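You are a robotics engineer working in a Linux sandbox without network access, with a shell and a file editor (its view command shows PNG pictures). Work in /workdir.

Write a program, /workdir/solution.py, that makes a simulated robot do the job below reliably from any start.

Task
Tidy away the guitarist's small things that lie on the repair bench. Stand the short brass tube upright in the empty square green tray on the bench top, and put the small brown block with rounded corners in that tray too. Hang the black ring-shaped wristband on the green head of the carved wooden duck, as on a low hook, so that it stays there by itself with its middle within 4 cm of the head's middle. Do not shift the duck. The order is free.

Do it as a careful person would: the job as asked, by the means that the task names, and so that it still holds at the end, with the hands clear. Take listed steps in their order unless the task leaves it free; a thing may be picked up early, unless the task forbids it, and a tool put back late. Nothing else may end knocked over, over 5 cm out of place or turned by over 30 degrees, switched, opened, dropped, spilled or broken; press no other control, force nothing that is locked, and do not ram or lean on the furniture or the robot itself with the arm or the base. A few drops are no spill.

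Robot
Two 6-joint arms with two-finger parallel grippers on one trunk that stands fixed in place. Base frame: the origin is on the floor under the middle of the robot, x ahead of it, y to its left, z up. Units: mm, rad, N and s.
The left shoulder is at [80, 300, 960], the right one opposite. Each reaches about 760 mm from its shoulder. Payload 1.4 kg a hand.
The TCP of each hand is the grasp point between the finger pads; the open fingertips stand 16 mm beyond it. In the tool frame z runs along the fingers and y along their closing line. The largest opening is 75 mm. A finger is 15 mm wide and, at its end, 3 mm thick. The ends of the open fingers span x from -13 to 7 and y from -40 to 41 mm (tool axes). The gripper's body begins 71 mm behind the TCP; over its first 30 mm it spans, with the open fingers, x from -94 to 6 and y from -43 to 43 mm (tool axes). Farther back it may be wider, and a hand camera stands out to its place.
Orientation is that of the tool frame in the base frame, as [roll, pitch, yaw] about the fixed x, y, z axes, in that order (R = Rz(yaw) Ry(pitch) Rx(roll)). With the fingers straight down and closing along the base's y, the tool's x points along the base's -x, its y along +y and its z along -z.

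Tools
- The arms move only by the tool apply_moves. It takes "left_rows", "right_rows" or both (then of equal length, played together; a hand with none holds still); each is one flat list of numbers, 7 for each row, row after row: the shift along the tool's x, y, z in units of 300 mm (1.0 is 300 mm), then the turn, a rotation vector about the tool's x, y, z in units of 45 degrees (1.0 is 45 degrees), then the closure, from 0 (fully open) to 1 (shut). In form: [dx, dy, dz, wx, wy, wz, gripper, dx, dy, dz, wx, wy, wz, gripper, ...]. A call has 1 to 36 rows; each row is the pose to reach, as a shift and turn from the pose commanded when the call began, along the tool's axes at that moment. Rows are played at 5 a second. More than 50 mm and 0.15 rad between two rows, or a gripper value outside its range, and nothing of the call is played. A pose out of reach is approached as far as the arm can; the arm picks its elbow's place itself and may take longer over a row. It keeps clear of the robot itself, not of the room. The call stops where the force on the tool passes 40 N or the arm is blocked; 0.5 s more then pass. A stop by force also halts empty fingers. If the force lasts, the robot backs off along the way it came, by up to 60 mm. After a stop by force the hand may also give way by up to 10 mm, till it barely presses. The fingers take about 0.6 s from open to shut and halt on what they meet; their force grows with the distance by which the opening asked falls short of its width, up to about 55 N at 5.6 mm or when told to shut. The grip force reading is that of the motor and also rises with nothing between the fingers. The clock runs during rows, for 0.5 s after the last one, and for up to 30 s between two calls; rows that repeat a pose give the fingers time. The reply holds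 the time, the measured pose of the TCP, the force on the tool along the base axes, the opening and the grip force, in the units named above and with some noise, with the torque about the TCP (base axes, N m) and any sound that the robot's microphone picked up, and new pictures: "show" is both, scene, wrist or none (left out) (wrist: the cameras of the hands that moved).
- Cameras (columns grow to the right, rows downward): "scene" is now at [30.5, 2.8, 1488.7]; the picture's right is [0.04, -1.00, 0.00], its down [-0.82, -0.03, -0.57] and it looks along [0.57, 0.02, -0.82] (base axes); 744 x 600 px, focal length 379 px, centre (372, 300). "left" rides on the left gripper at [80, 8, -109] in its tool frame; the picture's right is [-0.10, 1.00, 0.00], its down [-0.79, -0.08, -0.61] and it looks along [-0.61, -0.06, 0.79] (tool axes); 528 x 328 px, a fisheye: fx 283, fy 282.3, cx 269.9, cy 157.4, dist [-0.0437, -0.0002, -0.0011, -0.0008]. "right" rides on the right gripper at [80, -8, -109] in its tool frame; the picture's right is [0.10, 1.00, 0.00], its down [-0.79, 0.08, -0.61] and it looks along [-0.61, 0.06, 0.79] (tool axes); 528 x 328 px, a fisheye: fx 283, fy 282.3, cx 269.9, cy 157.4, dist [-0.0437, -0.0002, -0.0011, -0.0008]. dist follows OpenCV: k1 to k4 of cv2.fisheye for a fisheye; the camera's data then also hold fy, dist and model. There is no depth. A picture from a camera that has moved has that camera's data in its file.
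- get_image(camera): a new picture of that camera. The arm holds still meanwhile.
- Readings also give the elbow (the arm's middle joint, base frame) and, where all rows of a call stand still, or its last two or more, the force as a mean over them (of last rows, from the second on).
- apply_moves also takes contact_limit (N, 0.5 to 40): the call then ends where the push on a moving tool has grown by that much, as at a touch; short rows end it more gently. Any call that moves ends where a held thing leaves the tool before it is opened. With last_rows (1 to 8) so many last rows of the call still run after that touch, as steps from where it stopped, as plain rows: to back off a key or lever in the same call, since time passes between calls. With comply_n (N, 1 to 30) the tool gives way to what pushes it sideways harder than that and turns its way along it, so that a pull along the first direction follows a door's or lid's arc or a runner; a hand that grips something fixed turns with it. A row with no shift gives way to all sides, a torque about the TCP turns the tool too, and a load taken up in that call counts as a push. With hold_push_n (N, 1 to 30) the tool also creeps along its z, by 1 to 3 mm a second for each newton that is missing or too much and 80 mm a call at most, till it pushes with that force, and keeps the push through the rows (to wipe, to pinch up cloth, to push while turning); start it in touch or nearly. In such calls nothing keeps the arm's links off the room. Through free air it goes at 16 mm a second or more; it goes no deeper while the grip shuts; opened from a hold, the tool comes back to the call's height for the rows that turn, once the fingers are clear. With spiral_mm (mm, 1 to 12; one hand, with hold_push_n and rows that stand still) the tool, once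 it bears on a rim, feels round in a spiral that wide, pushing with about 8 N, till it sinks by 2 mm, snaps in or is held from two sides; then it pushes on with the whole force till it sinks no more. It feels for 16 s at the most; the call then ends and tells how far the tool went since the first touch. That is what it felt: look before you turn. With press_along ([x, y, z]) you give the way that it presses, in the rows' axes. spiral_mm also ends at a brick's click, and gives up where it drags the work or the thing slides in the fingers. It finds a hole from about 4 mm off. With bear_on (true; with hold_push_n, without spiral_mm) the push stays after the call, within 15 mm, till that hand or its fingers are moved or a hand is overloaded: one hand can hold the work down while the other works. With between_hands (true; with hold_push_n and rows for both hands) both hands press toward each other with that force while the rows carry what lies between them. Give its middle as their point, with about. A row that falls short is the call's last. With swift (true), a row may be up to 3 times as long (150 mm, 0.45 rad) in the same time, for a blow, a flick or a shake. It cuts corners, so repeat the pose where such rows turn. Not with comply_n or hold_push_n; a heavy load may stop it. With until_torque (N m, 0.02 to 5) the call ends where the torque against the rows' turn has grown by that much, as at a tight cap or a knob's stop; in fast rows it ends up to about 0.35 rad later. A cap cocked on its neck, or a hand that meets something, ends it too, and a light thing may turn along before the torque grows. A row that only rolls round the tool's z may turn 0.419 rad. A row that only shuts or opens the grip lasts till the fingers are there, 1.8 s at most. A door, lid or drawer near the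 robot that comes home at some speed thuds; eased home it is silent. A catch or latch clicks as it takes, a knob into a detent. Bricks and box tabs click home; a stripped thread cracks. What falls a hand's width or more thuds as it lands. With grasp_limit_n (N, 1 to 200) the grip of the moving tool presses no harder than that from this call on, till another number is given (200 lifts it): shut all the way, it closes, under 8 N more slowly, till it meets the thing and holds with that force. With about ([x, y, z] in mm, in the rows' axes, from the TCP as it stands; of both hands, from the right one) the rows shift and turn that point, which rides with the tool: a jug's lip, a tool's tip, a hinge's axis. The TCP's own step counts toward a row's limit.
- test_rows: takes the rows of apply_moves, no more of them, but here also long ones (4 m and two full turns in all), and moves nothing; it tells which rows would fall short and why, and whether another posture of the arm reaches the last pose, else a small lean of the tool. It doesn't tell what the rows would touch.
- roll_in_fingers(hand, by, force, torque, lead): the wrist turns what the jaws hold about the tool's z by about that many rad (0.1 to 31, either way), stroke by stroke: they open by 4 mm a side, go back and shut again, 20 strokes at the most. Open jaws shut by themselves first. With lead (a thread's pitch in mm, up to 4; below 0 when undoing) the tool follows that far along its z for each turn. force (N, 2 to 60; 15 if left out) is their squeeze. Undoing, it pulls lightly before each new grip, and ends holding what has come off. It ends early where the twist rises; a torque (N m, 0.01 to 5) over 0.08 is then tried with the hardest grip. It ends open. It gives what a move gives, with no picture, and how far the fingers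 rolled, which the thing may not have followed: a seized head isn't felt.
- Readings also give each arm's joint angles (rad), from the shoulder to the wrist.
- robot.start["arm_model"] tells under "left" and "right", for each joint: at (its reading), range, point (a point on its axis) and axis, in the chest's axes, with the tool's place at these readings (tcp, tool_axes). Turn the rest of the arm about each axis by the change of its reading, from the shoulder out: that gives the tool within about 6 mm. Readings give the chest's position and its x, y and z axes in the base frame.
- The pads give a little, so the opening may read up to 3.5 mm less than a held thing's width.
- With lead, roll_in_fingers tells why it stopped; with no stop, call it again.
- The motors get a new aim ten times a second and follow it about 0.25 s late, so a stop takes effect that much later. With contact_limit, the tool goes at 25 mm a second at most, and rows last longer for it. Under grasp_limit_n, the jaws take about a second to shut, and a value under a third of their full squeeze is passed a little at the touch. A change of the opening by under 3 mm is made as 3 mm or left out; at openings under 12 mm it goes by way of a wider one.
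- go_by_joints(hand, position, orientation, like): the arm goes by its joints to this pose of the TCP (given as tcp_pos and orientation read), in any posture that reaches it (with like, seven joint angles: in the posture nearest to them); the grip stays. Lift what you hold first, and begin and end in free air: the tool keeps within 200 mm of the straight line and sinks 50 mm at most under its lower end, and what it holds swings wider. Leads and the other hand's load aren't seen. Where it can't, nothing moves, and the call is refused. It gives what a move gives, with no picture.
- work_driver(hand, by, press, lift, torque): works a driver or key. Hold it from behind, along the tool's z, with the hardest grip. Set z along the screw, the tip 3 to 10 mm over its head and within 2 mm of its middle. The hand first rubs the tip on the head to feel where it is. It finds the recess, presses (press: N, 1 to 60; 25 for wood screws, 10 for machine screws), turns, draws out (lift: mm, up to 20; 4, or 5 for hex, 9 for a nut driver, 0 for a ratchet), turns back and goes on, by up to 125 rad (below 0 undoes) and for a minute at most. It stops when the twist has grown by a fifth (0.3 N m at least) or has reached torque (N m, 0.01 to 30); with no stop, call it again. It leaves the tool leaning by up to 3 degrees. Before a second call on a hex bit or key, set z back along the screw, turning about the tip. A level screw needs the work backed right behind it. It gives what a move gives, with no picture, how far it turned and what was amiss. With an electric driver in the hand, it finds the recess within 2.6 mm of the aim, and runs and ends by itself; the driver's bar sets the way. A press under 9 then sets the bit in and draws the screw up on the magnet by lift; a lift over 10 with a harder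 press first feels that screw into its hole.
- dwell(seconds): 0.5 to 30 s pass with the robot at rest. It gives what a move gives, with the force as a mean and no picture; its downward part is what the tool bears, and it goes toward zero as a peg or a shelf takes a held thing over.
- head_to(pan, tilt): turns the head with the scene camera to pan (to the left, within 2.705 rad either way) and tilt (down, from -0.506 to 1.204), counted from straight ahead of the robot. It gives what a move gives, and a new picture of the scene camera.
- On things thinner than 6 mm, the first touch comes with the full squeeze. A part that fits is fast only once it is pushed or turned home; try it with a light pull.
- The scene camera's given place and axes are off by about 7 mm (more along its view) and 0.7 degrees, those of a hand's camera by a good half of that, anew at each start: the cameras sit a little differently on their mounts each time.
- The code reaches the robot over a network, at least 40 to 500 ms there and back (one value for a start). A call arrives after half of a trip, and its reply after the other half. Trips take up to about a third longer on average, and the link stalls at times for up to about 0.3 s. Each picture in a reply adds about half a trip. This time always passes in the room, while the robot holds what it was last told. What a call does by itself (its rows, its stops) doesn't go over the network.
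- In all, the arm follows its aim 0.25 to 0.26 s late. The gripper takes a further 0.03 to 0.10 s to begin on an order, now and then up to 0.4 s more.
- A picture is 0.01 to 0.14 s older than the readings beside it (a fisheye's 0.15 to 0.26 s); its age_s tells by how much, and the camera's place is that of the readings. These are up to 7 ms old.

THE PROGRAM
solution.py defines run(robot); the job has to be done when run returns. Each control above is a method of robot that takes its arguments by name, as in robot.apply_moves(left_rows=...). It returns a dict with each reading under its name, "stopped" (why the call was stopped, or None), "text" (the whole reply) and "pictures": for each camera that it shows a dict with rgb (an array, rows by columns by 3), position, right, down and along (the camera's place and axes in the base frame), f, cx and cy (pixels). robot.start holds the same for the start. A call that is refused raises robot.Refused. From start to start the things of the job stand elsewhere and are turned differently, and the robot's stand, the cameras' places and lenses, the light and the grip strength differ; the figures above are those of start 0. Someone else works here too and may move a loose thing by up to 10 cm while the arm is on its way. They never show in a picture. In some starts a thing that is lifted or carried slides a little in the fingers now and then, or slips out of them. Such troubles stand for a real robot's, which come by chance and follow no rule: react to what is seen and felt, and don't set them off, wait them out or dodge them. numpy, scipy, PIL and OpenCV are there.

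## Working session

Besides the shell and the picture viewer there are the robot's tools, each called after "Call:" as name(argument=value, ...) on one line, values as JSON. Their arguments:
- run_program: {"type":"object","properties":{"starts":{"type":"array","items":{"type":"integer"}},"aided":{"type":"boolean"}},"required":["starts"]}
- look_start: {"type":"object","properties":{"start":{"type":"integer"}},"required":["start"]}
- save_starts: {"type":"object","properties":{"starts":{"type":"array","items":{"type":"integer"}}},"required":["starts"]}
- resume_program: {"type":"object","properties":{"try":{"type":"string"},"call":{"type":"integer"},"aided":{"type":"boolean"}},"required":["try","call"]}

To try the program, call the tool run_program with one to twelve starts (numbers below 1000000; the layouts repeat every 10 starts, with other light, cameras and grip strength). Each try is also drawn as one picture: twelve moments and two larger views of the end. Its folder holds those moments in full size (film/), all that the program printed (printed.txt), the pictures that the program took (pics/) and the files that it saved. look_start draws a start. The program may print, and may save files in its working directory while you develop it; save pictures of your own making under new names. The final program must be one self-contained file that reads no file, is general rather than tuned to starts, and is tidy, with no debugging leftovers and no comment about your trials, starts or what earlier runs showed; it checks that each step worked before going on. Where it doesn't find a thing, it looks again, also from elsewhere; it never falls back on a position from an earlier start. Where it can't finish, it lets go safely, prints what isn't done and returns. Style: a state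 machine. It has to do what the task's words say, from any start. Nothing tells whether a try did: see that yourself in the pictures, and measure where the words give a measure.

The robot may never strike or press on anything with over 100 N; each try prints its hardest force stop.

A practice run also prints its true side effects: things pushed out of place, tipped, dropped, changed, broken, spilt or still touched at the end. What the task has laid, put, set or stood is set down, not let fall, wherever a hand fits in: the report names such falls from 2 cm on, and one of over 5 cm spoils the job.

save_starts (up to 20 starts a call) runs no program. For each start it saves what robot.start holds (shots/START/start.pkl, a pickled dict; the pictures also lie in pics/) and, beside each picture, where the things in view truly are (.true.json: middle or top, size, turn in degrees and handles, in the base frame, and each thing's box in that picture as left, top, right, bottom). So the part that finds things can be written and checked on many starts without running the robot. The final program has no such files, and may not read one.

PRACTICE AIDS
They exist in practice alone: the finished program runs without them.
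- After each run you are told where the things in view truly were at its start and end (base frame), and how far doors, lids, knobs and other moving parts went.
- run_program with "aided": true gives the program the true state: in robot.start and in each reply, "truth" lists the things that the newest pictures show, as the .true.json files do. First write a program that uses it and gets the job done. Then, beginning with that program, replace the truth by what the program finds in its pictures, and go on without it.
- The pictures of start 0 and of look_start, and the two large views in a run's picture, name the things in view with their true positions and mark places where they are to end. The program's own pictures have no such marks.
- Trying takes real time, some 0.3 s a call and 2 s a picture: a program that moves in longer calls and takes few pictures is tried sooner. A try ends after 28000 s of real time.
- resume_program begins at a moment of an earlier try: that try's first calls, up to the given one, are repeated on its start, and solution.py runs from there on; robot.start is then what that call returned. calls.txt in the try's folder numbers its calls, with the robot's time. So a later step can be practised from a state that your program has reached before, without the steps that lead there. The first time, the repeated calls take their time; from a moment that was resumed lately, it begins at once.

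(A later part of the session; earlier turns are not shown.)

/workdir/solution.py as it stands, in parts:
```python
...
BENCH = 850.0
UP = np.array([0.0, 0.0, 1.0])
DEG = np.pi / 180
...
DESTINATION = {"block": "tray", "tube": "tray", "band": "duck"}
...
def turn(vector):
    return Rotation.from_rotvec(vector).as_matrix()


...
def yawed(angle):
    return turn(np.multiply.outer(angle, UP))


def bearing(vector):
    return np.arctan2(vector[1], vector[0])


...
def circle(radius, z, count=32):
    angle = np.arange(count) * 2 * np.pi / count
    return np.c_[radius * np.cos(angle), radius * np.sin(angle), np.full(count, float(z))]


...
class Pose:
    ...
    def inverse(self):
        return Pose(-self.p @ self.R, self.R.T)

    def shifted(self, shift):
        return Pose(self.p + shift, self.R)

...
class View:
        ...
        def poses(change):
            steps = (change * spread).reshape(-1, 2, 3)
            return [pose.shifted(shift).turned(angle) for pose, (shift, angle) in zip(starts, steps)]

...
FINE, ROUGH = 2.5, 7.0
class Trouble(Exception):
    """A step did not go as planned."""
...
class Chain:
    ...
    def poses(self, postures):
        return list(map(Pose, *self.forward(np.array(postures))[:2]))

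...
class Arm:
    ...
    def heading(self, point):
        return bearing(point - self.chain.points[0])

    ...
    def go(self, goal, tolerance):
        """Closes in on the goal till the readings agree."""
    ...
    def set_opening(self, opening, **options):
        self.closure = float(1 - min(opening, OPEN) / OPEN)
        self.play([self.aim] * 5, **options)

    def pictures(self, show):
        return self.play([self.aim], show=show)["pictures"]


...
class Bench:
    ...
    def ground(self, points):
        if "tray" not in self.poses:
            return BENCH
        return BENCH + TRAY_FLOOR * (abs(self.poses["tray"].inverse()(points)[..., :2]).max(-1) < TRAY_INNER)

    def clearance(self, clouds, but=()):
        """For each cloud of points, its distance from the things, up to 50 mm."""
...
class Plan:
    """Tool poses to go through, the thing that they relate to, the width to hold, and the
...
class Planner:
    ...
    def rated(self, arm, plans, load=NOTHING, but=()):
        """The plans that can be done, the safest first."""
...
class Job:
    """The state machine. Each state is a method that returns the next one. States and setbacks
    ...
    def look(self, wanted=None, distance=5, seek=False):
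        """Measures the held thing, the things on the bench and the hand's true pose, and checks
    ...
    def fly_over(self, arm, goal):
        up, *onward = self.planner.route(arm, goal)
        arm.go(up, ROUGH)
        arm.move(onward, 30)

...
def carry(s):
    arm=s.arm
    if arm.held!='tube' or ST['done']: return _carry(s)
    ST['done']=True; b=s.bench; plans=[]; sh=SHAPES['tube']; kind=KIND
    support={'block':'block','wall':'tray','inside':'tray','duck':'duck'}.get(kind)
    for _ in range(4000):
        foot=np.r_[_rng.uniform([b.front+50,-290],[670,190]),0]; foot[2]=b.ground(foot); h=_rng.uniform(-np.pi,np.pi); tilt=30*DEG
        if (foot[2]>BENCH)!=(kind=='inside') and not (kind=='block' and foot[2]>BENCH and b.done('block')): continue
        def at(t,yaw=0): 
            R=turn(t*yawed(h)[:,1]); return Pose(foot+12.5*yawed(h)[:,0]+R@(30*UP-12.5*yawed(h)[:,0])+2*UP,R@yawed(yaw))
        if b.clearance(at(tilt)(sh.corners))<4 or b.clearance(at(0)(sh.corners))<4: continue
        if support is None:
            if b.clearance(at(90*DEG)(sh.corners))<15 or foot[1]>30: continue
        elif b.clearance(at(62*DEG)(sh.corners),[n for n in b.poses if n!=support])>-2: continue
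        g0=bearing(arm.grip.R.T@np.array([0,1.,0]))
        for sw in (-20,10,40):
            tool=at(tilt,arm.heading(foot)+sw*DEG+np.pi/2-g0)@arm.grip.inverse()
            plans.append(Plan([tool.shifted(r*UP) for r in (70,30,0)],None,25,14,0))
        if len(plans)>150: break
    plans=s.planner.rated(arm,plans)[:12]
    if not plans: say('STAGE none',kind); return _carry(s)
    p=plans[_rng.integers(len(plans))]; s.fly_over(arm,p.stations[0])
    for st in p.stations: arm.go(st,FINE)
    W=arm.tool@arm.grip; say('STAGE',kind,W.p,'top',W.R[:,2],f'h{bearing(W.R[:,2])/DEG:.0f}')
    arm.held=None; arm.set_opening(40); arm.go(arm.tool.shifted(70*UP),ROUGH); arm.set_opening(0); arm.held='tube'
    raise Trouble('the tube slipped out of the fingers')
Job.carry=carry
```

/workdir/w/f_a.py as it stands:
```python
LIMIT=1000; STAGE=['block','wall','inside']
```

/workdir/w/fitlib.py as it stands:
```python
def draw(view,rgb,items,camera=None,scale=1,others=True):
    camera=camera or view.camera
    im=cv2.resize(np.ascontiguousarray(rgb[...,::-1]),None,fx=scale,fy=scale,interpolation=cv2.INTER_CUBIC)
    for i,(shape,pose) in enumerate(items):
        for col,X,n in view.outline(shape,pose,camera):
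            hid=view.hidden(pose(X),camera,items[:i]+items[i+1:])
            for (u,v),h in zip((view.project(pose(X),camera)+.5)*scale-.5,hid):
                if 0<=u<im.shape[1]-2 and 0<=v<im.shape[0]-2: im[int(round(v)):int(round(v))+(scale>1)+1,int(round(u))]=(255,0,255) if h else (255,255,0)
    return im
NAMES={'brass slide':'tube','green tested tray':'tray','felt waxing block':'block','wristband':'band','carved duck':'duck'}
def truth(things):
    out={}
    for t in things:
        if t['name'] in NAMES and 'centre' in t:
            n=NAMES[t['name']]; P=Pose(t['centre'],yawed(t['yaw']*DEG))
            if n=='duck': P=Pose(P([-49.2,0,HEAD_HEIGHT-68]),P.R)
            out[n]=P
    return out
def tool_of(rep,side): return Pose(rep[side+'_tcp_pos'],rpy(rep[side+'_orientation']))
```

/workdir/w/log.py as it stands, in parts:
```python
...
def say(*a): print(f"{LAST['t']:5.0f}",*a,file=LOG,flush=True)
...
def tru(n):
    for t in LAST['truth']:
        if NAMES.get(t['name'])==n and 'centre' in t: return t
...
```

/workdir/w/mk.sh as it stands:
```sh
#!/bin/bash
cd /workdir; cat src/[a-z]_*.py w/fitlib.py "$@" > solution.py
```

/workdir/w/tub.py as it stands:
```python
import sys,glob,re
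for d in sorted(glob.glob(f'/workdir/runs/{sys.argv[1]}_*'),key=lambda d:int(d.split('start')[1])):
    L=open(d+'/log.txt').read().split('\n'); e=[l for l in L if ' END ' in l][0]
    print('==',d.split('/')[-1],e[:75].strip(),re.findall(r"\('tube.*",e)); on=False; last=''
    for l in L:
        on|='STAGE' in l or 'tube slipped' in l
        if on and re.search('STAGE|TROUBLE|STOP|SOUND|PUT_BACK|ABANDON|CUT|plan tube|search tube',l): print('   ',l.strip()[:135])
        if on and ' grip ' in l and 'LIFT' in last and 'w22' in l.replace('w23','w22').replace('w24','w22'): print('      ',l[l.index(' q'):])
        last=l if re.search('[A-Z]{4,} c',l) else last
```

Call:
run_program(starts=[40,42,43,45,47,49], aided=true)

```text
start 40: the program ran to its end; ended at 219 s after 116 calls; force stops 0; side effects: none; picture: runs/039_start40/film.png
truly, at the start (base frame, mm): brass slide middle [654.0, -57.0, 880.0], turned -162.0 degrees; green tested tray top [620.0, -270.0, 853.0], turned 0.0 degrees; felt waxing block middle [452.0, -204.0, 865.0], turned 136.0 degrees; wristband middle [580.0, -40.0, 857.0], turned 0.0 degrees; carved duck middle [563.0, 150.0, 918.0], turned 0.0 degrees; green tested tray middle [620.0, -270.0, 875.0], turned 0.0 degrees; red instrument lead plug middle [710.0, 298.0, 857.0], turned 0.0 degrees; guitar lead far plug middle [555.0, 578.0, 857.0], turned -1.0 degrees; rechargeable battery middle [734.0, -236.0, 859.0], turned 99.0 degrees; fuzz pedal foot button middle [748.0, -350.0, 897.0], slid to -0.0 (shut 0.0, open 3.0); red instrument lead far plug middle [750.0, 288.0, 857.0], turned 0.0 degrees; rechargeable battery middle [734.0, -188.0, 859.0], turned 94.0 degrees; nine volt battery middle [734.0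, -140.0, 859.0], turned 89.0 degrees; red instrument lead middle [730.0, 124.0, 854.0]; blue instrument lead plug middle [785.0, 298.0, 857.0], turned 0.0 degrees; fuzz pedal middle [790.0, -350.0, 870.0], turned -90.0 degrees
truly, at the end (base frame, mm): brass slide middle [597.0, -269.0, 884.0], turned 162.0 degrees; green tested tray top [620.0, -270.0, 853.0], turned 0.0 degrees; felt waxing block middle [644.0, -269.0, 869.0], turned -178.0 degrees; wristband middle [512.0, 152.0, 954.0], turned 20.0 degrees; carved duck middle [564.0, 150.0, 918.0], turned 0.0 degrees; guitar lead far plug middle [555.0, 578.0, 857.0], turned -1.0 degrees; green tested tray middle [620.0, -270.0, 875.0], turned 0.0 degrees
truly, parts that move: fuzz pedal foot button slides from 0 (shut) to 3 (open) mm: -0 at the start, -0 to -0 on the way, -0 at the end; fuzz pedal fuzz knob turns from 0 (shut) to 270 (open) degrees: 135 at the start, 135 to 135 on the way, 135 at the end; fuzz pedal level knob turns from 0 (shut) to 270 (open) degrees: 135 at the start, 135 to 135 on the way, 135 at the end; battery tester test button slides from 0 (shut) to 3 (open) mm: -0 at the start, -0 to -0 on the way, -0 at the end
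Done.

start 42: the program ran to its end; ended at 219 s after 124 calls; force stops 0; side effects: none; picture: runs/039_start42/film.png
truly, at the start (base frame, mm): brass slide middle [654.0, -26.0, 880.0], turned -165.0 degrees; green tested tray top [620.0, -220.0, 853.0], turned 0.0 degrees; felt waxing block middle [444.0, -71.0, 865.0], turned 57.0 degrees; wristband middle [580.0, 10.0, 857.0], turned 0.0 degrees; carved duck middle [563.0, 200.0, 918.0], turned 0.0 degrees; green tested tray middle [620.0, -220.0, 875.0], turned 0.0 degrees; red instrument lead plug middle [710.0, 348.0, 857.0], turned 0.0 degrees; fuzz pedal foot button middle [748.0, -300.0, 897.0], slid to -0.0 (shut 0.0, open 3.0); red instrument lead far plug middle [750.0, 338.0, 857.0], turned 0.0 degrees; rechargeable battery middle [734.0, -186.0, 859.0], turned 99.0 degrees; red instrument lead middle [730.0, 174.0, 854.0]; guitar lead far plug middle [555.0, 628.0, 857.0], turned -1.0 degrees; rechargeable battery middle [734.0, -138.0, 859.0], turned 94.0 degrees; blue instrument lead plug middle [785.0, 348.0, 857.0], turned 0.0 degrees; fuzz pedal middle [790.0, -300.0, 870.0], turned -90.0 degrees; nine volt battery middle [734.0, -90.0, 859.0], turned 89.0 degrees
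truly, at the end (base frame, mm): brass slide middle [655.0, -197.0, 884.0], turned 153.0 degrees; green tested tray top [620.0, -220.0, 853.0], turned 0.0 degrees; felt waxing block middle [604.0, -220.0, 869.0], turned -4.0 degrees; wristband middle [512.0, 200.0, 953.0], turned 18.0 degrees; carved duck middle [563.0, 200.0, 918.0], turned -1.0 degrees; guitar lead far plug middle [555.0, 628.0, 857.0], turned -1.0 degrees; green tested tray middle [620.0, -220.0, 875.0], turned 0.0 degrees
truly, parts that move: fuzz pedal foot button slides from 0 (shut) to 3 (open) mm: -0 at the start, -0 to -0 on the way, -0 at the end; battery tester test button slides from 0 (shut) to 3 (open) mm: -0 at the start, -0 to -0 on the way, -0 at the end; fuzz pedal fuzz knob turns from 0 (shut) to 270 (open) degrees: 135 at the start, 135 to 135 on the way, 135 at the end; fuzz pedal level knob turns from 0 (shut) to 270 (open) degrees: 135 at the start, 135 to 135 on the way, 135 at the end
Done.

start 43: the program ran to its end; ended at 192 s after 108 calls; force stops 0; side effects: none; picture: runs/039_start43/film.png
truly, at the start (base frame, mm): brass slide middle [645.0, -65.0, 880.0], turned -163.0 degrees; green tested tray top [620.0, -170.0, 853.0], turned 0.0 degrees; felt waxing block middle [447.0, -112.0, 865.0], turned -3.0 degrees; wristband middle [580.0, 60.0, 857.0], turned 0.0 degrees; carved duck middle [563.0, 250.0, 918.0], turned 0.0 degrees; green tested tray middle [620.0, -170.0, 875.0], turned 0.0 degrees; fuzz pedal foot button middle [748.0, -250.0, 897.0], slid to -0.0 (shut 0.0, open 3.0); rechargeable battery middle [734.0, -136.0, 859.0], turned 99.0 degrees; fuzz pedal middle [790.0, -250.0, 870.0], turned -90.0 degrees; rechargeable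 battery middle [734.0, -88.0, 859.0], turned 94.0 degrees; fuzz pedal level knob middle [802.0, -276.0, 899.0], turned to 135.0 degrees (shut 0.0, open 270.0); fuzz pedal fuzz knob middle [802.0, -224.0, 899.0], turned to 135.0 degrees (shut 0.0, open 270.0); red instrument lead plug middle [710.0, 398.0, 857.0], turned 0.0 degrees; nine volt battery middle [734.0, -40.0, 859.0], turned 89.0 degrees; red instrument lead middle [730.0, 224.0, 854.0]; label roll middle [760.0, -540.0, 868.0], turned 0.0 degrees
truly, at the end (base frame, mm): brass slide middle [658.0, -146.0, 884.0], turned -162.0 degrees; green tested tray top [620.0, -170.0, 853.0], turned 0.0 degrees; felt waxing block middle [607.0, -170.0, 869.0], turned -2.0 degrees; wristband middle [511.0, 247.0, 954.0], turned 15.0 degrees; carved duck middle [563.0, 250.0, 918.0], turned 0.0 degrees; green tested tray middle [620.0, -170.0, 875.0], turned 0.0 degrees
truly, parts that move: fuzz pedal foot button slides from 0 (shut) to 3 (open) mm: -0 at the start, -0 to -0 on the way, -0 at the end; fuzz pedal level knob turns from 0 (shut) to 270 (open) degrees: 135 at the start, 135 to 135 on the way, 135 at the end; fuzz pedal fuzz knob turns from 0 (shut) to 270 (open) degrees: 135 at the start, 135 to 135 on the way, 135 at the end; battery tester test button slides from 0 (shut) to 3 (open) mm: -0 at the start, -0 to -0 on the way, -0 at the end
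Done.

start 45: the program ran to its end; ended at 391 s after 162 calls; force stops 0; side effects: none; picture: runs/039_start45/film.png
truly, at the start (base frame, mm): brass slide middle [459.0, -4.0, 880.0], turned 153.0 degrees; green tested tray top [570.0, -220.0, 853.0], turned 0.0 degrees; felt waxing block middle [426.0, -170.0, 865.0], turned -98.0 degrees; wristband middle [530.0, 10.0, 857.0], turned 0.0 degrees; carved duck middle [513.0, 200.0, 918.0], turned 0.0 degrees; green tested tray middle [570.0, -220.0, 875.0], turned 0.0 degrees; red instrument lead plug middle [660.0, 348.0, 857.0], turned 0.0 degrees; fuzz pedal foot button middle [698.0, -300.0, 897.0], slid to -0.0 (shut 0.0, open 3.0); red instrument lead far plug middle [700.0, 338.0, 857.0], turned 0.0 degrees; rechargeable battery middle [684.0, -186.0, 859.0], turned 99.0 degrees; red instrument lead middle [680.0, 174.0, 854.0]; rechargeable battery middle [684.0, -138.0, 859.0], turned 94.0 degrees; blue instrument lead plug middle [735.0, 348.0, 857.0], turned 0.0 degrees; fuzz pedal middle [740.0, -300.0, 870.0], turned -90.0 degrees; guitar lead far plug middle [505.0, 628.0, 857.0], turned -1.0 degrees; fuzz pedal level knob middle [752.0, -326.0, 899.0], turned to 135.0 degrees (shut 0.0, open 270.0)
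truly, at the end (base frame, mm): brass slide middle [549.0, -243.0, 884.0], turned 163.0 degrees; green tested tray top [570.0, -220.0, 853.0], turned 0.0 degrees; felt waxing block middle [584.0, -219.0, 869.0], turned 174.0 degrees; wristband middle [461.0, 198.0, 954.0], turned 13.0 degrees; carved duck middle [513.0, 200.0, 918.0], turned 0.0 degrees; green tested tray middle [570.0, -220.0, 875.0], turned 0.0 degrees; red instrument lead plug middle [660.0, 348.0, 857.0], turned 0.0 degrees; fuzz pedal foot button middle [698.0, -300.0, 897.0], slid to -0.0 (shut 0.0, open 3.0); red instrument lead far plug middle [700.0, 338.0, 857.0], turned 0.0 degrees
truly, parts that move: fuzz pedal foot button slides from 0 (shut) to 3 (open) mm: -0 at the start, -0 to -0 on the way, -0 at the end; fuzz pedal level knob turns from 0 (shut) to 270 (open) degrees: 135 at the start, 135 to 135 on the way, 135 at the end; fuzz pedal fuzz knob turns from 0 (shut) to 270 (open) degrees: 135 at the start, 135 to 135 on the way, 135 at the end; battery tester test button slides from 0 (shut) to 3 (open) mm: -0 at the start, -0 to -0 on the way, -0 at the end
lift: the band is not where it was
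carry: the tube slipped out of the fingers
Done.

start 47: the program ran to its end; ended at 256 s after 131 calls; force stops 0; side effects: none; picture: runs/039_start47/film.png
truly, at the start (base frame, mm): brass slide middle [453.0, -25.0, 880.0], turned 147.0 degrees; green tested tray top [570.0, -220.0, 853.0], turned 0.0 degrees; felt waxing block middle [419.0, -160.0, 865.0], turned -20.0 degrees; wristband middle [530.0, 10.0, 857.0], turned 0.0 degrees; carved duck middle [513.0, 200.0, 918.0], turned 0.0 degrees; green tested tray middle [570.0, -220.0, 875.0], turned 0.0 degrees; red instrument lead plug middle [660.0, 348.0, 857.0], turned 0.0 degrees; fuzz pedal foot button middle [698.0, -300.0, 897.0], slid to -0.0 (shut 0.0, open 3.0); red instrument lead far plug middle [700.0, 338.0, 857.0], turned 0.0 degrees; red instrument lead middle [680.0, 174.0, 854.0]; rechargeable battery middle [684.0, -186.0, 859.0], turned 99.0 degrees; rechargeable battery middle [684.0, -138.0, 859.0], turned 94.0 degrees; blue instrument lead plug middle [735.0, 348.0, 857.0], turned 0.0 degrees; fuzz pedal middle [740.0, -300.0, 870.0], turned -90.0 degrees; guitar lead far plug middle [505.0, 628.0, 857.0], turned -1.0 degrees; nine volt battery middle [684.0, -90.0, 859.0], turned 89.0 degrees
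truly, at the end (base frame, mm): brass slide middle [548.0, -221.0, 884.0], turned 105.0 degrees; green tested tray top [570.0, -220.0, 853.0], turned 0.0 degrees; felt waxing block middle [605.0, -219.0, 869.0], turned -96.0 degrees; wristband middle [462.0, 200.0, 953.0], turned 17.0 degrees; carved duck middle [513.0, 200.0, 918.0], turned -1.0 degrees; guitar lead far plug middle [505.0, 628.0, 857.0], turned -1.0 degrees; green tested tray middle [570.0, -220.0, 875.0], turned 0.0 degrees; red instrument lead plug middle [660.0, 348.0, 857.0], turned 0.0 degrees; fuzz pedal foot button middle [698.0, -300.0, 897.0], slid to -0.0 (shut 0.0, open 3.0); red instrument lead far plug middle [700.0, 338.0, 857.0], turned 0.0 degrees
truly, parts that move: fuzz pedal foot button slides from 0 (shut) to 3 (open) mm: -0 at the start, -0 to -0 on the way, -0 at the end; fuzz pedal fuzz knob turns from 0 (shut) to 270 (open) degrees: 135 at the start, 135 to 135 on the way, 135 at the end; fuzz pedal level knob turns from 0 (shut) to 270 (open) degrees: 135 at the start, 135 to 135 on the way, 135 at the end; battery tester test button slides from 0 (shut) to 3 (open) mm: -0 at the start, -0 to -0 on the way, -0 at the end
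carry: the tube slipped out of the fingers
Done.

start 49: the program ran to its end; ended at 385 s after 175 calls; force stops 0; side effects: none; picture: runs/039_start49/film.png
truly, at the start (base frame, mm): brass slide middle [516.0, -40.0, 880.0], turned 178.0 degrees; green tested tray top [620.0, -220.0, 853.0], turned 0.0 degrees; felt waxing block middle [458.0, -152.0, 865.0], turned 175.0 degrees; wristband middle [580.0, 10.0, 857.0], turned 0.0 degrees; carved duck middle [563.0, 200.0, 918.0], turned 0.0 degrees; green tested tray middle [620.0, -220.0, 875.0], turned 0.0 degrees; red instrument lead plug middle [710.0, 348.0, 857.0], turned 0.0 degrees; fuzz pedal foot button middle [748.0, -300.0, 897.0], slid to -0.0 (shut 0.0, open 3.0); rechargeable battery middle [734.0, -186.0, 859.0], turned 99.0 degrees; red instrument lead far plug middle [750.0, 338.0, 857.0], turned 0.0 degrees; red instrument lead middle [730.0, 174.0, 854.0]; guitar lead far plug middle [555.0, 628.0, 857.0], turned -1.0 degrees; rechargeable battery middle [734.0, -138.0, 859.0], turned 94.0 degrees; blue instrument lead plug middle [785.0, 348.0, 857.0], turned 0.0 degrees; fuzz pedal middle [790.0, -300.0, 870.0], turned -90.0 degrees; nine volt battery middle [734.0, -90.0, 859.0], turned 89.0 degrees
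truly, at the end (base frame, mm): brass slide middle [656.0, -197.0, 884.0], turned -150.0 degrees; green tested tray top [620.0, -220.0, 853.0], turned 0.0 degrees; felt waxing block middle [624.0, -238.0, 869.0], turned 172.0 degrees; wristband middle [512.0, 198.0, 954.0], turned 18.0 degrees; carved duck middle [564.0, 200.0, 918.0], turned 0.0 degrees; guitar lead far plug middle [555.0, 628.0, 857.0], turned -1.0 degrees; green tested tray middle [620.0, -220.0, 875.0], turned 0.0 degrees; red instrument lead plug middle [710.0, 348.0, 857.0], turned 0.0 degrees
truly, parts that move: fuzz pedal foot button slides from 0 (shut) to 3 (open) mm: -0 at the start, -0 to -0 on the way, -0 at the end; battery tester test button slides from 0 (shut) to 3 (open) mm: -0 at the start, -0 to -0 on the way, -0 at the end; fuzz pedal fuzz knob turns from 0 (shut) to 270 (open) degrees: 135 at the start, 135 to 135 on the way, 135 at the end; fuzz pedal level knob turns from 0 (shut) to 270 (open) degrees: 135 at the start, 135 to 135 on the way, 135 at the end
carry: the tube slipped out of the fingers
Done.
```

```bash
cd /workdir && python w/tub.py 039
```

```text
== 039_start40 219 END effort 28 {'block': True, 'tube': True, 'band': True} [('tray', [ ["('tube', [597.0, -269.0, 884.0], 0)]"]
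    130 STAGE none wall
    149   plan tube right tray risk 0.31 open 43 at [ 599.  -276.   896.2] lean 56 head 3 1.2s err [ 1.6 -1.3 -2.2]
== 039_start42 219 END effort 32 {'tube': True, 'block': True, 'band': True} [('tray', [ ["('tube', [655.0, -197.0, 884.0], 0)]"]
    78 STAGE none block
    98   plan tube right tray risk 0.49 open 32 at [ 666.6 -203.   896.6] lean 56 head -6 1.1s err [0.8 0.2 0.4]
== 039_start43 192 END effort 26 {'tube': True, 'block': True, 'band': True} [('tray', [ ["('tube', [658.0, -146.0, 884.0], 0)]"]
    49 STAGE none block
    69   plan tube right tray risk 0.43 open 34 at [ 665.5 -158.5  892.2] lean 48 head -2 1.2s err [ 1.8 -1.2 -1.7]
== 039_start45 390 END effort 51 {'tube': True, 'block': True, 'band': True} [('tray', [ ["('tube', [549.0, -243.0, 884.0], 0)]"]
    90 STAGE block [ 445.6 -215.7  886.8] top [0.  0.5 0.9] h85
    109     search tube 0.56/0.9 [ 485.8 -215.1  862.5] up[-1.  0.  0.]
    253   plan tube right tube risk 0.20 open 55 at [ 469.5 -223.   869.4] lean 44 head 50 6.5s
        q0.52/0.8 w22.4 at [ 479.9 -219.   891.7] tilt90 ([473.0, -217.0, 890.0], 90)
    312   plan tube right None risk 0.86 open 38 at [ 418.  -341.7  872.9] lean 44 head 85 1.0s err [-0.2  0.4 -1.2]
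    319   plan tube right tube risk 0.38 open 55 at [ 419.1 -312.2  870.5] lean -32 head 85 2.1s
        q0.67/0.6 w22.7 at [ 415.  -324.5  890.6] tilt90 ([404.0, -324.0, 889.0], 90)
    375   plan tube right tray risk 0.65 open 43 at [ 549.6 -242.3  895.9] lean 57 head 7 1.0s err [ 1.9  1.5 -0.3]
== 039_start47 256 END effort 40 {'tube': True, 'block': True, 'band': True} [('tray', [ ["('tube', [548.0, -221.0, 884.0], 0)]"]
    59 STAGE block [ 454.9 -137.8  883.1] top [-0.  -0.5  0.9] h-93
    75     search tube 0.83/1.0 [ 448.9 -141.6  882.7] up[-0.5  0.3  0.9]
    126   plan tube right tube risk 0.20 open 55 at [ 448.6 -149.3  892.6] lean 56 head 84 4.3s
    143     search tube 0.89/0.9 [ 452.6 -124.6  880.3] up[-0. -0.  1.]
    143   plan tube right tube risk 0.09 open 55 at [ 452.6 -124.6  892.3] lean 28 head 24 3.0s
        q0.58/0.6 w22.7 at [ 449.3 -127.6  907.3] tilt2 ([446.0, -127.0, 907.0], 1)
    187   plan tube right tray risk 0.14 open 43 at [ 551.1 -220.4  894.7] lean 28 head -6 0.9s err [-0.9  0.6  0.2]
== 039_start49 384 END effort 50 {'tube': True, 'block': True, 'band': True} [('tray', [ ["('tube', [656.0, -197.0, 884.0], 0)]"]
    76 STAGE block [ 504.  -182.5  884.8] top [-0.3  0.4  0.9] h131
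    96     search tube 0.88/1.0 [ 522.9 -188.6  880. ] up[0. 0. 1.]
    96   plan tube right tube risk 0.08 open 55 at [ 523.4 -188.9  892. ] lean 48 head 13 2.3s
        q0.80/0.6 w22.6 at [ 522.7 -187.9  911. ] tilt0 ([519.0, -192.0, 910.0], 0)
    155   plan tube right tray risk 0.39 open 33 at [ 656.  -191.3  893.3] lean 48 head 10 1.2s err [ 2.4 -2.7  1. ]
    197 PUT_BACK c88
    235 PUT_BACK c106
```

```bash
cd /workdir && cat > w/stage.py <<'E'
# staged topples (dev): STAGE = kinds: block, wall, inside, duck, free
_carry=Job.carry; ST={'done':False}; _rng=np.random.default_rng(int(time.time()))
KIND=STAGE[_rng.integers(len(STAGE))]
if KIND=='block': DESTINATION={k:DESTINATION[k] for k in ('tube','block','band')}
_DENSE=np.concatenate([circle(12.5,z,16) for z in np.linspace(-30,30,16)])
def carry(s):
    arm=s.arm
    if arm.held!='tube' or ST['done']: return _carry(s)
    ST['done']=True; b=s.bench; plans=[]; kind=KIND
    support={'block':'block','wall':'tray','inside':'tray','duck':'duck'}.get(kind); tilts=np.arange(0,91,5)*DEG
    for _ in range(1500):
        c=b.poses[support].p if support else np.array([560,-60,0]); r={'block':75,'wall':125,'inside':50,'duck':130,'free':100}[kind]
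        foot=np.r_[c[:2]+_rng.uniform(-r,r,2),0]; foot[2]=b.ground(foot); h=_rng.uniform(-np.pi,np.pi)
        if not b.front+50<foot[0]<670 or (kind=='wall' and foot[2]>BENCH): continue
        def at(t,yaw=0):
            R=turn(t*yawed(h)[:,1]); return Pose(foot+12.5*yawed(h)[:,0]+R@(30*UP-12.5*yawed(h)[:,0])+1*UP,R@yawed(yaw))
        room=b.clearance(np.array([at(t)(_DENSE) for t in tilts])); hit=np.flatnonzero(room<0.5)
        if support is None:
            if len(hit): continue
            tilt=38*DEG
        else:
            if not len(hit) or not 8<=hit[0]<=12: continue
            tilt=min(tilts[hit[0]]-9*DEG,42*DEG)
        g0=bearing(arm.grip.R.T@np.array([0,1.,0]))
        for sw in (-40,0,40,70):
            tool=at(tilt,arm.heading(foot)+sw*DEG+np.pi/2-g0)@arm.grip.inverse()
            plans.append(Plan([tool.shifted(r*UP) for r in (70,30,0)],None,25,14,0))
        if len(plans)>300: break
    n=len(plans); plans=[p for p in s.planner.rated(arm,plans) if p.risk<1][:30]
    if not plans: say('STAGE none',kind,n); return _carry(s)
    p=plans[_rng.integers(len(plans))]; s.fly_over(arm,p.stations[0])
    for st in p.stations:
        arm.go(st,FINE); s.look(); arm.go(st,FINE)
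    W=arm.tool@arm.grip; say('STAGE',kind,W.p,'top',W.R[:,2],f'h{bearing(W.R[:,2])/DEG:.0f}')
    arm.held=None; arm.set_opening(40); arm.go(arm.tool.shifted(70*UP),ROUGH); arm.set_opening(0); arm.held='tube'
    s.robot.dwell(seconds=1); LAST['truth']=arm.pictures('both') and LAST['truth']; t=tru('tube'); say('STAGED',t and (t['centre'],t['tilt'])) if False else None
    raise Trouble('the tube slipped out of the fingers')
Job.carry=carry
E
python - <<'E'
s=open('/workdir/w/stage.py').read()
s=s.replace("""arm.set_opening(0); arm.held='tube'
    s.robot.dwell(seconds=1); LAST['truth']=arm.pictures('both') and LAST['truth']; t=tru('tube'); say('STAGED',t and (t['centre'],t['tilt'])) if False else None
""","""arm.set_opening(0)
    arm.pictures('both'); t=tru('tube'); say('STAGED',t and (t['centre'],t['tilt'])); arm.held='tube'
""")
open('/workdir/w/stage.py','w').write(s)
E
w/mk.sh w/f_a.py w/log.py w/stage.py && python -c "import ast;ast.parse(open('solution.py').read())" && echo built
```

```text
built
```

Call:
run_program(starts=[40,41,42,43,47,48], aided=true)

```text
start 40: the program ran to its end; ended at 309 s after 161 calls; force stops 0; side effects: none; picture: runs/040_start40/film.png
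truly, at the start (base frame, mm): brass slide middle [654.0, -57.0, 880.0], turned -162.0 degrees; green tested tray top [620.0, -270.0, 853.0], turned 0.0 degrees; felt waxing block middle [452.0, -204.0, 865.0], turned 136.0 degrees; wristband middle [580.0, -40.0, 857.0], turned 0.0 degrees; carved duck middle [563.0, 150.0, 918.0], turned 0.0 degrees; green tested tray middle [620.0, -270.0, 875.0], turned 0.0 degrees; red instrument lead plug middle [710.0, 298.0, 857.0], turned 0.0 degrees; guitar lead far plug middle [555.0, 578.0, 857.0], turned -1.0 degrees; rechargeable battery middle [734.0, -236.0, 859.0], turned 99.0 degrees; fuzz pedal foot button middle [748.0, -350.0, 897.0], slid to -0.0 (shut 0.0, open 3.0); red instrument lead far plug middle [750.0, 288.0, 857.0], turned 0.0 degrees; rechargeable battery middle [734.0, -188.0, 859.0], turned 94.0 degrees; nine volt battery middle [734.0, -140.0, 859.0], turned 89.0 degrees; red instrument lead middle [730.0, 124.0, 854.0]; blue instrument lead plug middle [785.0, 298.0, 857.0], turned 0.0 degrees; fuzz pedal middle [790.0, -350.0, 870.0], turned -90.0 degrees
truly, at the end (base frame, mm): brass slide middle [601.0, -291.0, 884.0], turned 160.0 degrees; green tested tray top [621.0, -270.0, 853.0], turned 0.0 degrees; felt waxing block middle [640.0, -270.0, 869.0], turned -178.0 degrees; wristband middle [512.0, 153.0, 952.0], turned 40.0 degrees; carved duck middle [563.0, 150.0, 918.0], turned 0.0 degrees; guitar lead far plug middle [555.0, 578.0, 857.0], turned -1.0 degrees; green tested tray middle [621.0, -270.0, 875.0], turned 0.0 degrees
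truly, parts that move: fuzz pedal foot button slides from 0 (shut) to 3 (open) mm: -0 at the start, -0 to -0 on the way, -0 at the end; fuzz pedal fuzz knob turns from 0 (shut) to 270 (open) degrees: 135 at the start, 135 to 135 on the way, 135 at the end; fuzz pedal level knob turns from 0 (shut) to 270 (open) degrees: 135 at the start, 135 to 135 on the way, 135 at the end; battery tester test button slides from 0 (shut) to 3 (open) mm: -0 at the start, -0 to -0 on the way, -0 at the end
carry: the tube slipped out of the fingers
Done.

start 41: the program ran to its end; ended at 207 s after 115 calls; force stops 0; side effects: slide tipped; picture: runs/040_start41/film.png
truly, at the start (base frame, mm): brass slide middle [516.0, -38.0, 880.0], turned -106.0 degrees; green tested tray top [620.0, -220.0, 853.0], turned 0.0 degrees; felt waxing block middle [625.0, -93.0, 865.0], turned -22.0 degrees; wristband middle [580.0, 10.0, 857.0], turned 0.0 degrees; carved duck middle [563.0, 200.0, 918.0], turned 0.0 degrees; green tested tray middle [620.0, -220.0, 875.0], turned 0.0 degrees; red instrument lead plug middle [710.0, 348.0, 857.0], turned 0.0 degrees; fuzz pedal foot button middle [748.0, -300.0, 897.0], slid to -0.0 (shut 0.0, open 3.0); rechargeable battery middle [734.0, -186.0, 859.0], turned 99.0 degrees; red instrument lead far plug middle [750.0, 338.0, 857.0], turned 0.0 degrees; red instrument lead middle [730.0, 174.0, 854.0]; guitar lead far plug middle [555.0, 628.0, 857.0], turned -1.0 degrees; rechargeable battery middle [734.0, -138.0, 859.0], turned 94.0 degrees; blue instrument lead plug middle [785.0, 348.0, 857.0], turned 0.0 degrees; fuzz pedal middle [790.0, -300.0, 870.0], turned -90.0 degrees; nine volt battery middle [734.0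, -90.0, 859.0], turned 89.0 degrees
truly, at the end (base frame, mm): brass slide middle [660.0, 20.0, 862.0], turned -156.0 degrees; green tested tray top [620.0, -220.0, 853.0], turned 0.0 degrees; felt waxing block middle [638.0, -217.0, 869.0], turned 9.0 degrees; wristband middle [513.0, 203.0, 953.0], turned 20.0 degrees; carved duck middle [563.0, 200.0, 918.0], turned 0.0 degrees; guitar lead far plug middle [555.0, 628.0, 857.0], turned -1.0 degrees; green tested tray middle [620.0, -220.0, 875.0], turned 0.0 degrees
truly, parts that move: fuzz pedal foot button slides from 0 (shut) to 3 (open) mm: -0 at the start, -0 to -0 on the way, -0 at the end; battery tester test button slides from 0 (shut) to 3 (open) mm: -0 at the start, -0 to -0 on the way, -0 at the end; fuzz pedal fuzz knob turns from 0 (shut) to 270 (open) degrees: 135 at the start, 135 to 135 on the way, 135 at the end; fuzz pedal level knob turns from 0 (shut) to 270 (open) degrees: 135 at the start, 135 to 135 on the way, 135 at the end
carry: the tube slipped out of the fingers
Not done: the tube does not stand in the tray

start 42: the program ran to its end; ended at 244 s after 123 calls; force stops 0; side effects: slide tipped; picture: runs/040_start42/film.png
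truly, at the start (base frame, mm): brass slide middle [654.0, -26.0, 880.0], turned -165.0 degrees; green tested tray top [620.0, -220.0, 853.0], turned 0.0 degrees; felt waxing block middle [444.0, -71.0, 865.0], turned 57.0 degrees; wristband middle [580.0, 10.0, 857.0], turned 0.0 degrees; carved duck middle [563.0, 200.0, 918.0], turned 0.0 degrees; green tested tray middle [620.0, -220.0, 875.0], turned 0.0 degrees; red instrument lead plug middle [710.0, 348.0, 857.0], turned 0.0 degrees; fuzz pedal foot button middle [748.0, -300.0, 897.0], slid to -0.0 (shut 0.0, open 3.0); red instrument lead far plug middle [750.0, 338.0, 857.0], turned 0.0 degrees; rechargeable battery middle [734.0, -186.0, 859.0], turned 99.0 degrees; red instrument lead middle [730.0, 174.0, 854.0]; guitar lead far plug middle [555.0, 628.0, 857.0], turned -1.0 degrees; rechargeable battery middle [734.0, -138.0, 859.0], turned 94.0 degrees; blue instrument lead plug middle [785.0, 348.0, 857.0], turned 0.0 degrees; fuzz pedal middle [790.0, -300.0, 870.0], turned -90.0 degrees; nine volt battery middle [734.0, -90.0, 859.0], turned 89.0 degrees
truly, at the end (base frame, mm): brass slide middle [627.0, -222.0, 866.0], turned 36.0 degrees; green tested tray top [620.0, -220.0, 853.0], turned 0.0 degrees; felt waxing block middle [652.0, -187.0, 869.0], turned 35.0 degrees; wristband middle [513.0, 203.0, 953.0], turned 18.0 degrees; carved duck middle [564.0, 200.0, 918.0], turned 0.0 degrees; guitar lead far plug middle [555.0, 628.0, 857.0], turned -1.0 degrees; green tested tray middle [620.0, -220.0, 875.0], turned 0.0 degrees
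truly, parts that move: fuzz pedal foot button slides from 0 (shut) to 3 (open) mm: -0 at the start, -0 to -0 on the way, -0 at the end; fuzz pedal fuzz knob turns from 0 (shut) to 270 (open) degrees: 135 at the start, 135 to 135 on the way, 135 at the end; battery tester test button slides from 0 (shut) to 3 (open) mm: -0 at the start, -0 to -0 on the way, -0 at the end; fuzz pedal level knob turns from 0 (shut) to 270 (open) degrees: 135 at the start, 135 to 135 on the way, 135 at the end
carry: the tube slipped out of the fingers
Not done: the tube does not stand in the tray

start 43: the program ran to its end; ended at 281 s after 153 calls; force stops 0; side effects: none; picture: runs/040_start43/film.png
truly, at the start (base frame, mm): brass slide middle [645.0, -65.0, 880.0], turned -163.0 degrees; green tested tray top [620.0, -170.0, 853.0], turned 0.0 degrees; felt waxing block middle [447.0, -112.0, 865.0], turned -3.0 degrees; wristband middle [580.0, 60.0, 857.0], turned 0.0 degrees; carved duck middle [563.0, 250.0, 918.0], turned 0.0 degrees; green tested tray middle [620.0, -170.0, 875.0], turned 0.0 degrees; fuzz pedal foot button middle [748.0, -250.0, 897.0], slid to -0.0 (shut 0.0, open 3.0); rechargeable battery middle [734.0, -136.0, 859.0], turned 99.0 degrees; fuzz pedal middle [790.0, -250.0, 870.0], turned -90.0 degrees; rechargeable battery middle [734.0, -88.0, 859.0], turned 94.0 degrees; fuzz pedal level knob middle [802.0, -276.0, 899.0], turned to 135.0 degrees (shut 0.0, open 270.0); fuzz pedal fuzz knob middle [802.0, -224.0, 899.0], turned to 135.0 degrees (shut 0.0, open 270.0); red instrument lead plug middle [710.0, 398.0, 857.0], turned 0.0 degrees; nine volt battery middle [734.0, -40.0, 859.0], turned 89.0 degrees; red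 instrument lead middle [730.0, 224.0, 854.0]; label roll middle [760.0, -540.0, 868.0], turned 0.0 degrees
truly, at the end (base frame, mm): brass slide middle [655.0, -123.0, 884.0], turned 21.0 degrees; green tested tray top [632.0, -160.0, 853.0], turned 3.0 degrees; felt waxing block middle [650.0, -161.0, 869.0], turned 1.0 degrees; wristband middle [512.0, 255.0, 952.0], turned 2.0 degrees; carved duck middle [563.0, 250.0, 918.0], turned -3.0 degrees; guitar lead far plug middle [555.0, 678.0, 857.0], turned -1.0 degrees; green tested tray middle [632.0, -160.0, 875.0], turned 3.0 degrees
truly, parts that move: fuzz pedal foot button slides from 0 (shut) to 3 (open) mm: -0 at the start, -0 to -0 on the way, -0 at the end; fuzz pedal level knob turns from 0 (shut) to 270 (open) degrees: 135 at the start, 135 to 135 on the way, 135 at the end; fuzz pedal fuzz knob turns from 0 (shut) to 270 (open) degrees: 135 at the start, 135 to 135 on the way, 135 at the end; battery tester test button slides from 0 (shut) to 3 (open) mm: -0 at the start, -0 to -0 on the way, -0 at the end
carry: the tube slipped out of the fingers
Done.

start 47: the program ran to its end; ended at 188 s after 97 calls; force stops 0; side effects: none; picture: runs/040_start47/film.png
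truly, at the start (base frame, mm): brass slide middle [453.0, -25.0, 880.0], turned 147.0 degrees; green tested tray top [570.0, -220.0, 853.0], turned 0.0 degrees; felt waxing block middle [419.0, -160.0, 865.0], turned -20.0 degrees; wristband middle [530.0, 10.0, 857.0], turned 0.0 degrees; carved duck middle [513.0, 200.0, 918.0], turned 0.0 degrees; green tested tray middle [570.0, -220.0, 875.0], turned 0.0 degrees; red instrument lead plug middle [660.0, 348.0, 857.0], turned 0.0 degrees; fuzz pedal foot button middle [698.0, -300.0, 897.0], slid to -0.0 (shut 0.0, open 3.0); red instrument lead far plug middle [700.0, 338.0, 857.0], turned 0.0 degrees; red instrument lead middle [680.0, 174.0, 854.0]; rechargeable battery middle [684.0, -186.0, 859.0], turned 99.0 degrees; rechargeable battery middle [684.0, -138.0, 859.0], turned 94.0 degrees; blue instrument lead plug middle [735.0, 348.0, 857.0], turned 0.0 degrees; fuzz pedal middle [740.0, -300.0, 870.0], turned -90.0 degrees; guitar lead far plug middle [505.0, 628.0, 857.0], turned -1.0 degrees; nine volt battery middle [684.0, -90.0, 859.0], turned 89.0 degrees
truly, at the end (base frame, mm): brass slide middle [537.0, -197.0, 884.0], turned 109.0 degrees; felt waxing block middle [588.0, -220.0, 869.0], turned -7.0 degrees; wristband middle [462.0, 197.0, 953.0], turned 12.0 degrees; carved duck middle [513.0, 200.0, 918.0], turned -1.0 degrees; guitar lead far plug middle [505.0, 628.0, 857.0], turned -1.0 degrees; green tested tray middle [570.0, -220.0, 875.0], turned 0.0 degrees; red instrument lead plug middle [660.0, 348.0, 857.0], turned 0.0 degrees; fuzz pedal foot button middle [698.0, -300.0, 897.0], slid to -0.0 (shut 0.0, open 3.0); red instrument lead far plug middle [700.0, 338.0, 857.0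], turned 0.0 degrees
truly, parts that move: fuzz pedal foot button slides from 0 (shut) to 3 (open) mm: -0 at the start, -0 to -0 on the way, -0 at the end; fuzz pedal fuzz knob turns from 0 (shut) to 270 (open) degrees: 135 at the start, 135 to 135 on the way, 135 at the end; fuzz pedal level knob turns from 0 (shut) to 270 (open) degrees: 135 at the start, 135 to 135 on the way, 135 at the end; battery tester test button slides from 0 (shut) to 3 (open) mm: -0 at the start, -0 to -0 on the way, -0 at the end
Done.

start 48: the program ran to its end; ended at 291 s after 113 calls; force stops 0; side effects: slide tipped; picture: runs/040_start48/film.png
truly, at the start (base frame, mm): brass slide middle [514.0, 6.0, 880.0], turned 28.0 degrees; green tested tray top [620.0, -170.0, 853.0], turned 0.0 degrees; felt waxing block middle [483.0, 84.0, 865.0], turned 7.0 degrees; wristband middle [580.0, 60.0, 857.0], turned 0.0 degrees; carved duck middle [563.0, 250.0, 918.0], turned 0.0 degrees; green tested tray middle [620.0, -170.0, 875.0], turned 0.0 degrees; fuzz pedal foot button middle [748.0, -250.0, 897.0], slid to -0.0 (shut 0.0, open 3.0); rechargeable battery middle [734.0, -136.0, 859.0], turned 99.0 degrees; fuzz pedal middle [790.0, -250.0, 870.0], turned -90.0 degrees; rechargeable battery middle [734.0, -88.0, 859.0], turned 94.0 degrees; fuzz pedal level knob middle [802.0, -276.0, 899.0], turned to 135.0 degrees (shut 0.0, open 270.0); fuzz pedal fuzz knob middle [802.0, -224.0, 899.0], turned to 135.0 degrees (shut 0.0, open 270.0); red instrument lead plug middle [710.0, 398.0, 857.0], turned 0.0 degrees; nine volt battery middle [734.0, -40.0, 859.0], turned 89.0 degrees; red instrument lead middle [730.0, 224.0, 854.0]; label roll middle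 [760.0, -540.0, 868.0], turned 0.0 degrees
truly, at the end (base frame, mm): brass slide middle [617.0, -132.0, 866.0], turned 87.0 degrees; green tested tray top [620.0, -169.0, 853.0], turned 0.0 degrees; felt waxing block middle [532.0, 169.0, 865.0], turned 4.0 degrees; wristband middle [530.0, 248.0, 958.0], turned -8.0 degrees; carved duck middle [563.0, 250.0, 918.0], turned 0.0 degrees; green tested tray middle [620.0, -169.0, 875.0], turned 0.0 degrees; guitar lead far plug middle [555.0, 678.0, 857.0], turned -1.0 degrees
truly, parts that move: fuzz pedal foot button slides from 0 (shut) to 3 (open) mm: -0 at the start, -0 to -0 on the way, -0 at the end; fuzz pedal level knob turns from 0 (shut) to 270 (open) degrees: 135 at the start, 135 to 135 on the way, 135 at the end; fuzz pedal fuzz knob turns from 0 (shut) to 270 (open) degrees: 135 at the start, 135 to 135 on the way, 135 at the end; battery tester test button slides from 0 (shut) to 3 (open) mm: -0 at the start, -0 to -0 on the way, -0 at the end
approach: the block is not where it was
carry: the tube slipped out of the fingers
carry: the band slipped out of the fingers
Not done: the block is not in the tray; the tube does not stand in the tray
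```

```bash
cd /workdir && python w/tub.py 040
```

```text
== 040_start40 309 END effort 44 {'block': True, 'tube': True, 'band': True} [('tray', [ ["('tube', [601.0, -291.0, 884.0], 0)]"]
    124 STAGE wall [ 521.1 -253.8  881. ] top [0.6 0.2 0.8] h17
    132 STAGED ([516.0, -244.0, 862.0], 90)
    142     search tube 0.64/1.0 [ 511.9 -248.   862.5] up[-1.  0.  0.]
    197   plan tube right tube risk 0.11 open 55 at [ 500.7 -254.3  870.7] lean 28 head 35 8.1s
        q0.61/0.6 w22.8 at [ 508.9 -249.4  889.9] tilt89 ([512.0, -243.0, 888.0], 91)
    245   plan tube right None risk 0.80 open 39 at [ 465.9 -344.6  868.8] lean 28 head 86 0.8s err [ 0.1  0.5 -2.7]
    250   plan tube right tube risk 0.41 open 55 at [ 467.9 -315.   870.5] lean -32 head 86 1.9s
    261     search tube 0.81/1.0 [ 467.  -329.3  862.5] up[-1.  0.  0.]
        q0.75/0.6 w22.8 at [ 464.4 -328.6  891.9] tilt90 ([468.0, -323.0, 890.0], 90)
    296   plan tube right tray risk 0.56 open 43 at [ 588.2 -298.6  896.5] lean 58 head 0 0.9s err [ 1.8 -0.  -0.5]
== 040_start41 206 END effort 32 {'tube': False, 'block': True, 'band': True} [('tray', ["('tube', [660.0, 20.0, 862.0], 90)]"]
    70 STAGE block [610.7 -24.4 880.9] top [-0.4  0.5  0.7] h131
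    78 STAGED ([660.0, 20.0, 862.0], 90)
    90     search tube 0.74/1.0 [667.8  14.1 862.5] up[-1.  0.  0.]
== 040_start42 244 END effort 34 {'block': True, 'tube': False, 'band': True} [('tray', ["('tube', [627.0, -222.0, 866.0], 90)]"]
    130 STAGE inside [ 632.7 -244.5  885.9] top [-0.2  0.6  0.7] h112
    137 STAGED ([627.0, -222.0, 866.0], 90)
    149     search tube 0.42/0.6 [ 654.6 -229.8  865.5] up[-1.  0.  0.]
    158     search tube 0.40/0.7 [ 655.6 -228.8  865.5] up[-1.  0.  0.]
    162     search tube 0.52/0.6 [ 597.6 -215.8  884.7] up[-0.5 -0.1  0.8]
    162   plan tube right tube risk 0.60 open 39 at [ 600.3 -217.5  894.7] lean 32 head -39 2.5s
    175     search tube 0.25/0.8 [ 635.  -234.7  885.2] up[-0.6 -0.3  0.8]
    179     search tube 0.67/1.0 [ 631.6 -226.8  865.5] up[-1.  0.  0.]
    244     search tube 0.45/0.9 [ 610.1 -219.3  884.5] up[-0.7  0.2  0.7]
== 040_start43 281 END effort 42 {'block': True, 'tube': True, 'band': True} [('tray', [ ["('tube', [655.0, -123.0, 884.0], 0)]"]
    124 STAGE wall [ 551.9 -274.9  880.5] top [0.1 0.5 0.9] h76
    132 STAGED ([510.0, -258.0, 862.0], 90)
    142     search tube 0.70/1.0 [ 507.8 -270.5  862.5] up[-1.  0.  0.]
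    142   plan tube right tube risk 0.37 open 55 at [ 503.2 -255.8  870.2] lean -36 head 107 2.0s
    156   plan tube right tube risk 0.39 open 55 at [ 497.9 -257.2  870.2] lean -36 head 116 1.9s
    163     search tube 0.85/1.0 [ 507.9 -270.   862.5] up[-1.  0.  0.]
    163   plan tube right tube risk 0.37 open 55 at [ 503.8 -254.9  870.2] lean -36 head 105 1.9s
        q0.80/0.6 w22.7 at [ 506.3 -271.   887.7] tilt89 ([509.0, -257.0, 885.0], 89)
    207   plan tube right tray risk 0.46 open 33 at [ 651.  -146.6  898.6] lean 53 head 45 1.1s err [0.2 2.8 1.6]
== 040_start47 188 END effort 26 {'block': True, 'tube': True, 'band': True} [('tray', [ ["('tube', [537.0, -197.0, 884.0], 0)]"]
    102 STAGE none wall 244
    118   plan tube right tray risk 0.27 open 33 at [ 542.9 -195.7  892.5] lean 24 head -3 0.9s err [-0.9  0.9 -0. ]
== 040_start48 291 END effort 39 {'block': False, 'tube': False, 'band': True} [('tray', ["('tube', [617.0, -132.0, 866.0], 90)]"]
    116 STAGE inside [ 640.6 -143.   883.2] top [-0.6  0.3  0.7] h153
    124 STAGED ([617.0, -132.0, 866.0], 90)
    137     search tube 0.61/0.6 [ 596.  -133.7  884.7] up[-0.6 -0.1  0.8]
    183   TROUBLE Trouble('the band slipped out of the fingers')
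    192     search tube 0.58/0.6 [ 597.4 -137.4  884.8] up[-0.5 -0.   0.8]
    201     search tube 0.57/0.4 [ 601.2 -140.1  884.7] up[-0.6 -0.1  0.8]
    209     search tube 0.58/0.6 [ 601.6 -142.8  884.7] up[-0.5  0.1  0.8]
    238     search tube 0.00/0.0
    252     search tube 0.38/0.6 [ 624.2 -151.2  865.5] up[-1.  0.  0.]
    266     search tube 0.00/1.0 [679.  41. 880.] up[0. 0. 1.]
    282     search tube 0.46/0.6 [ 635.1 -151.3  865.5] up[-1.  0.  0.]
```

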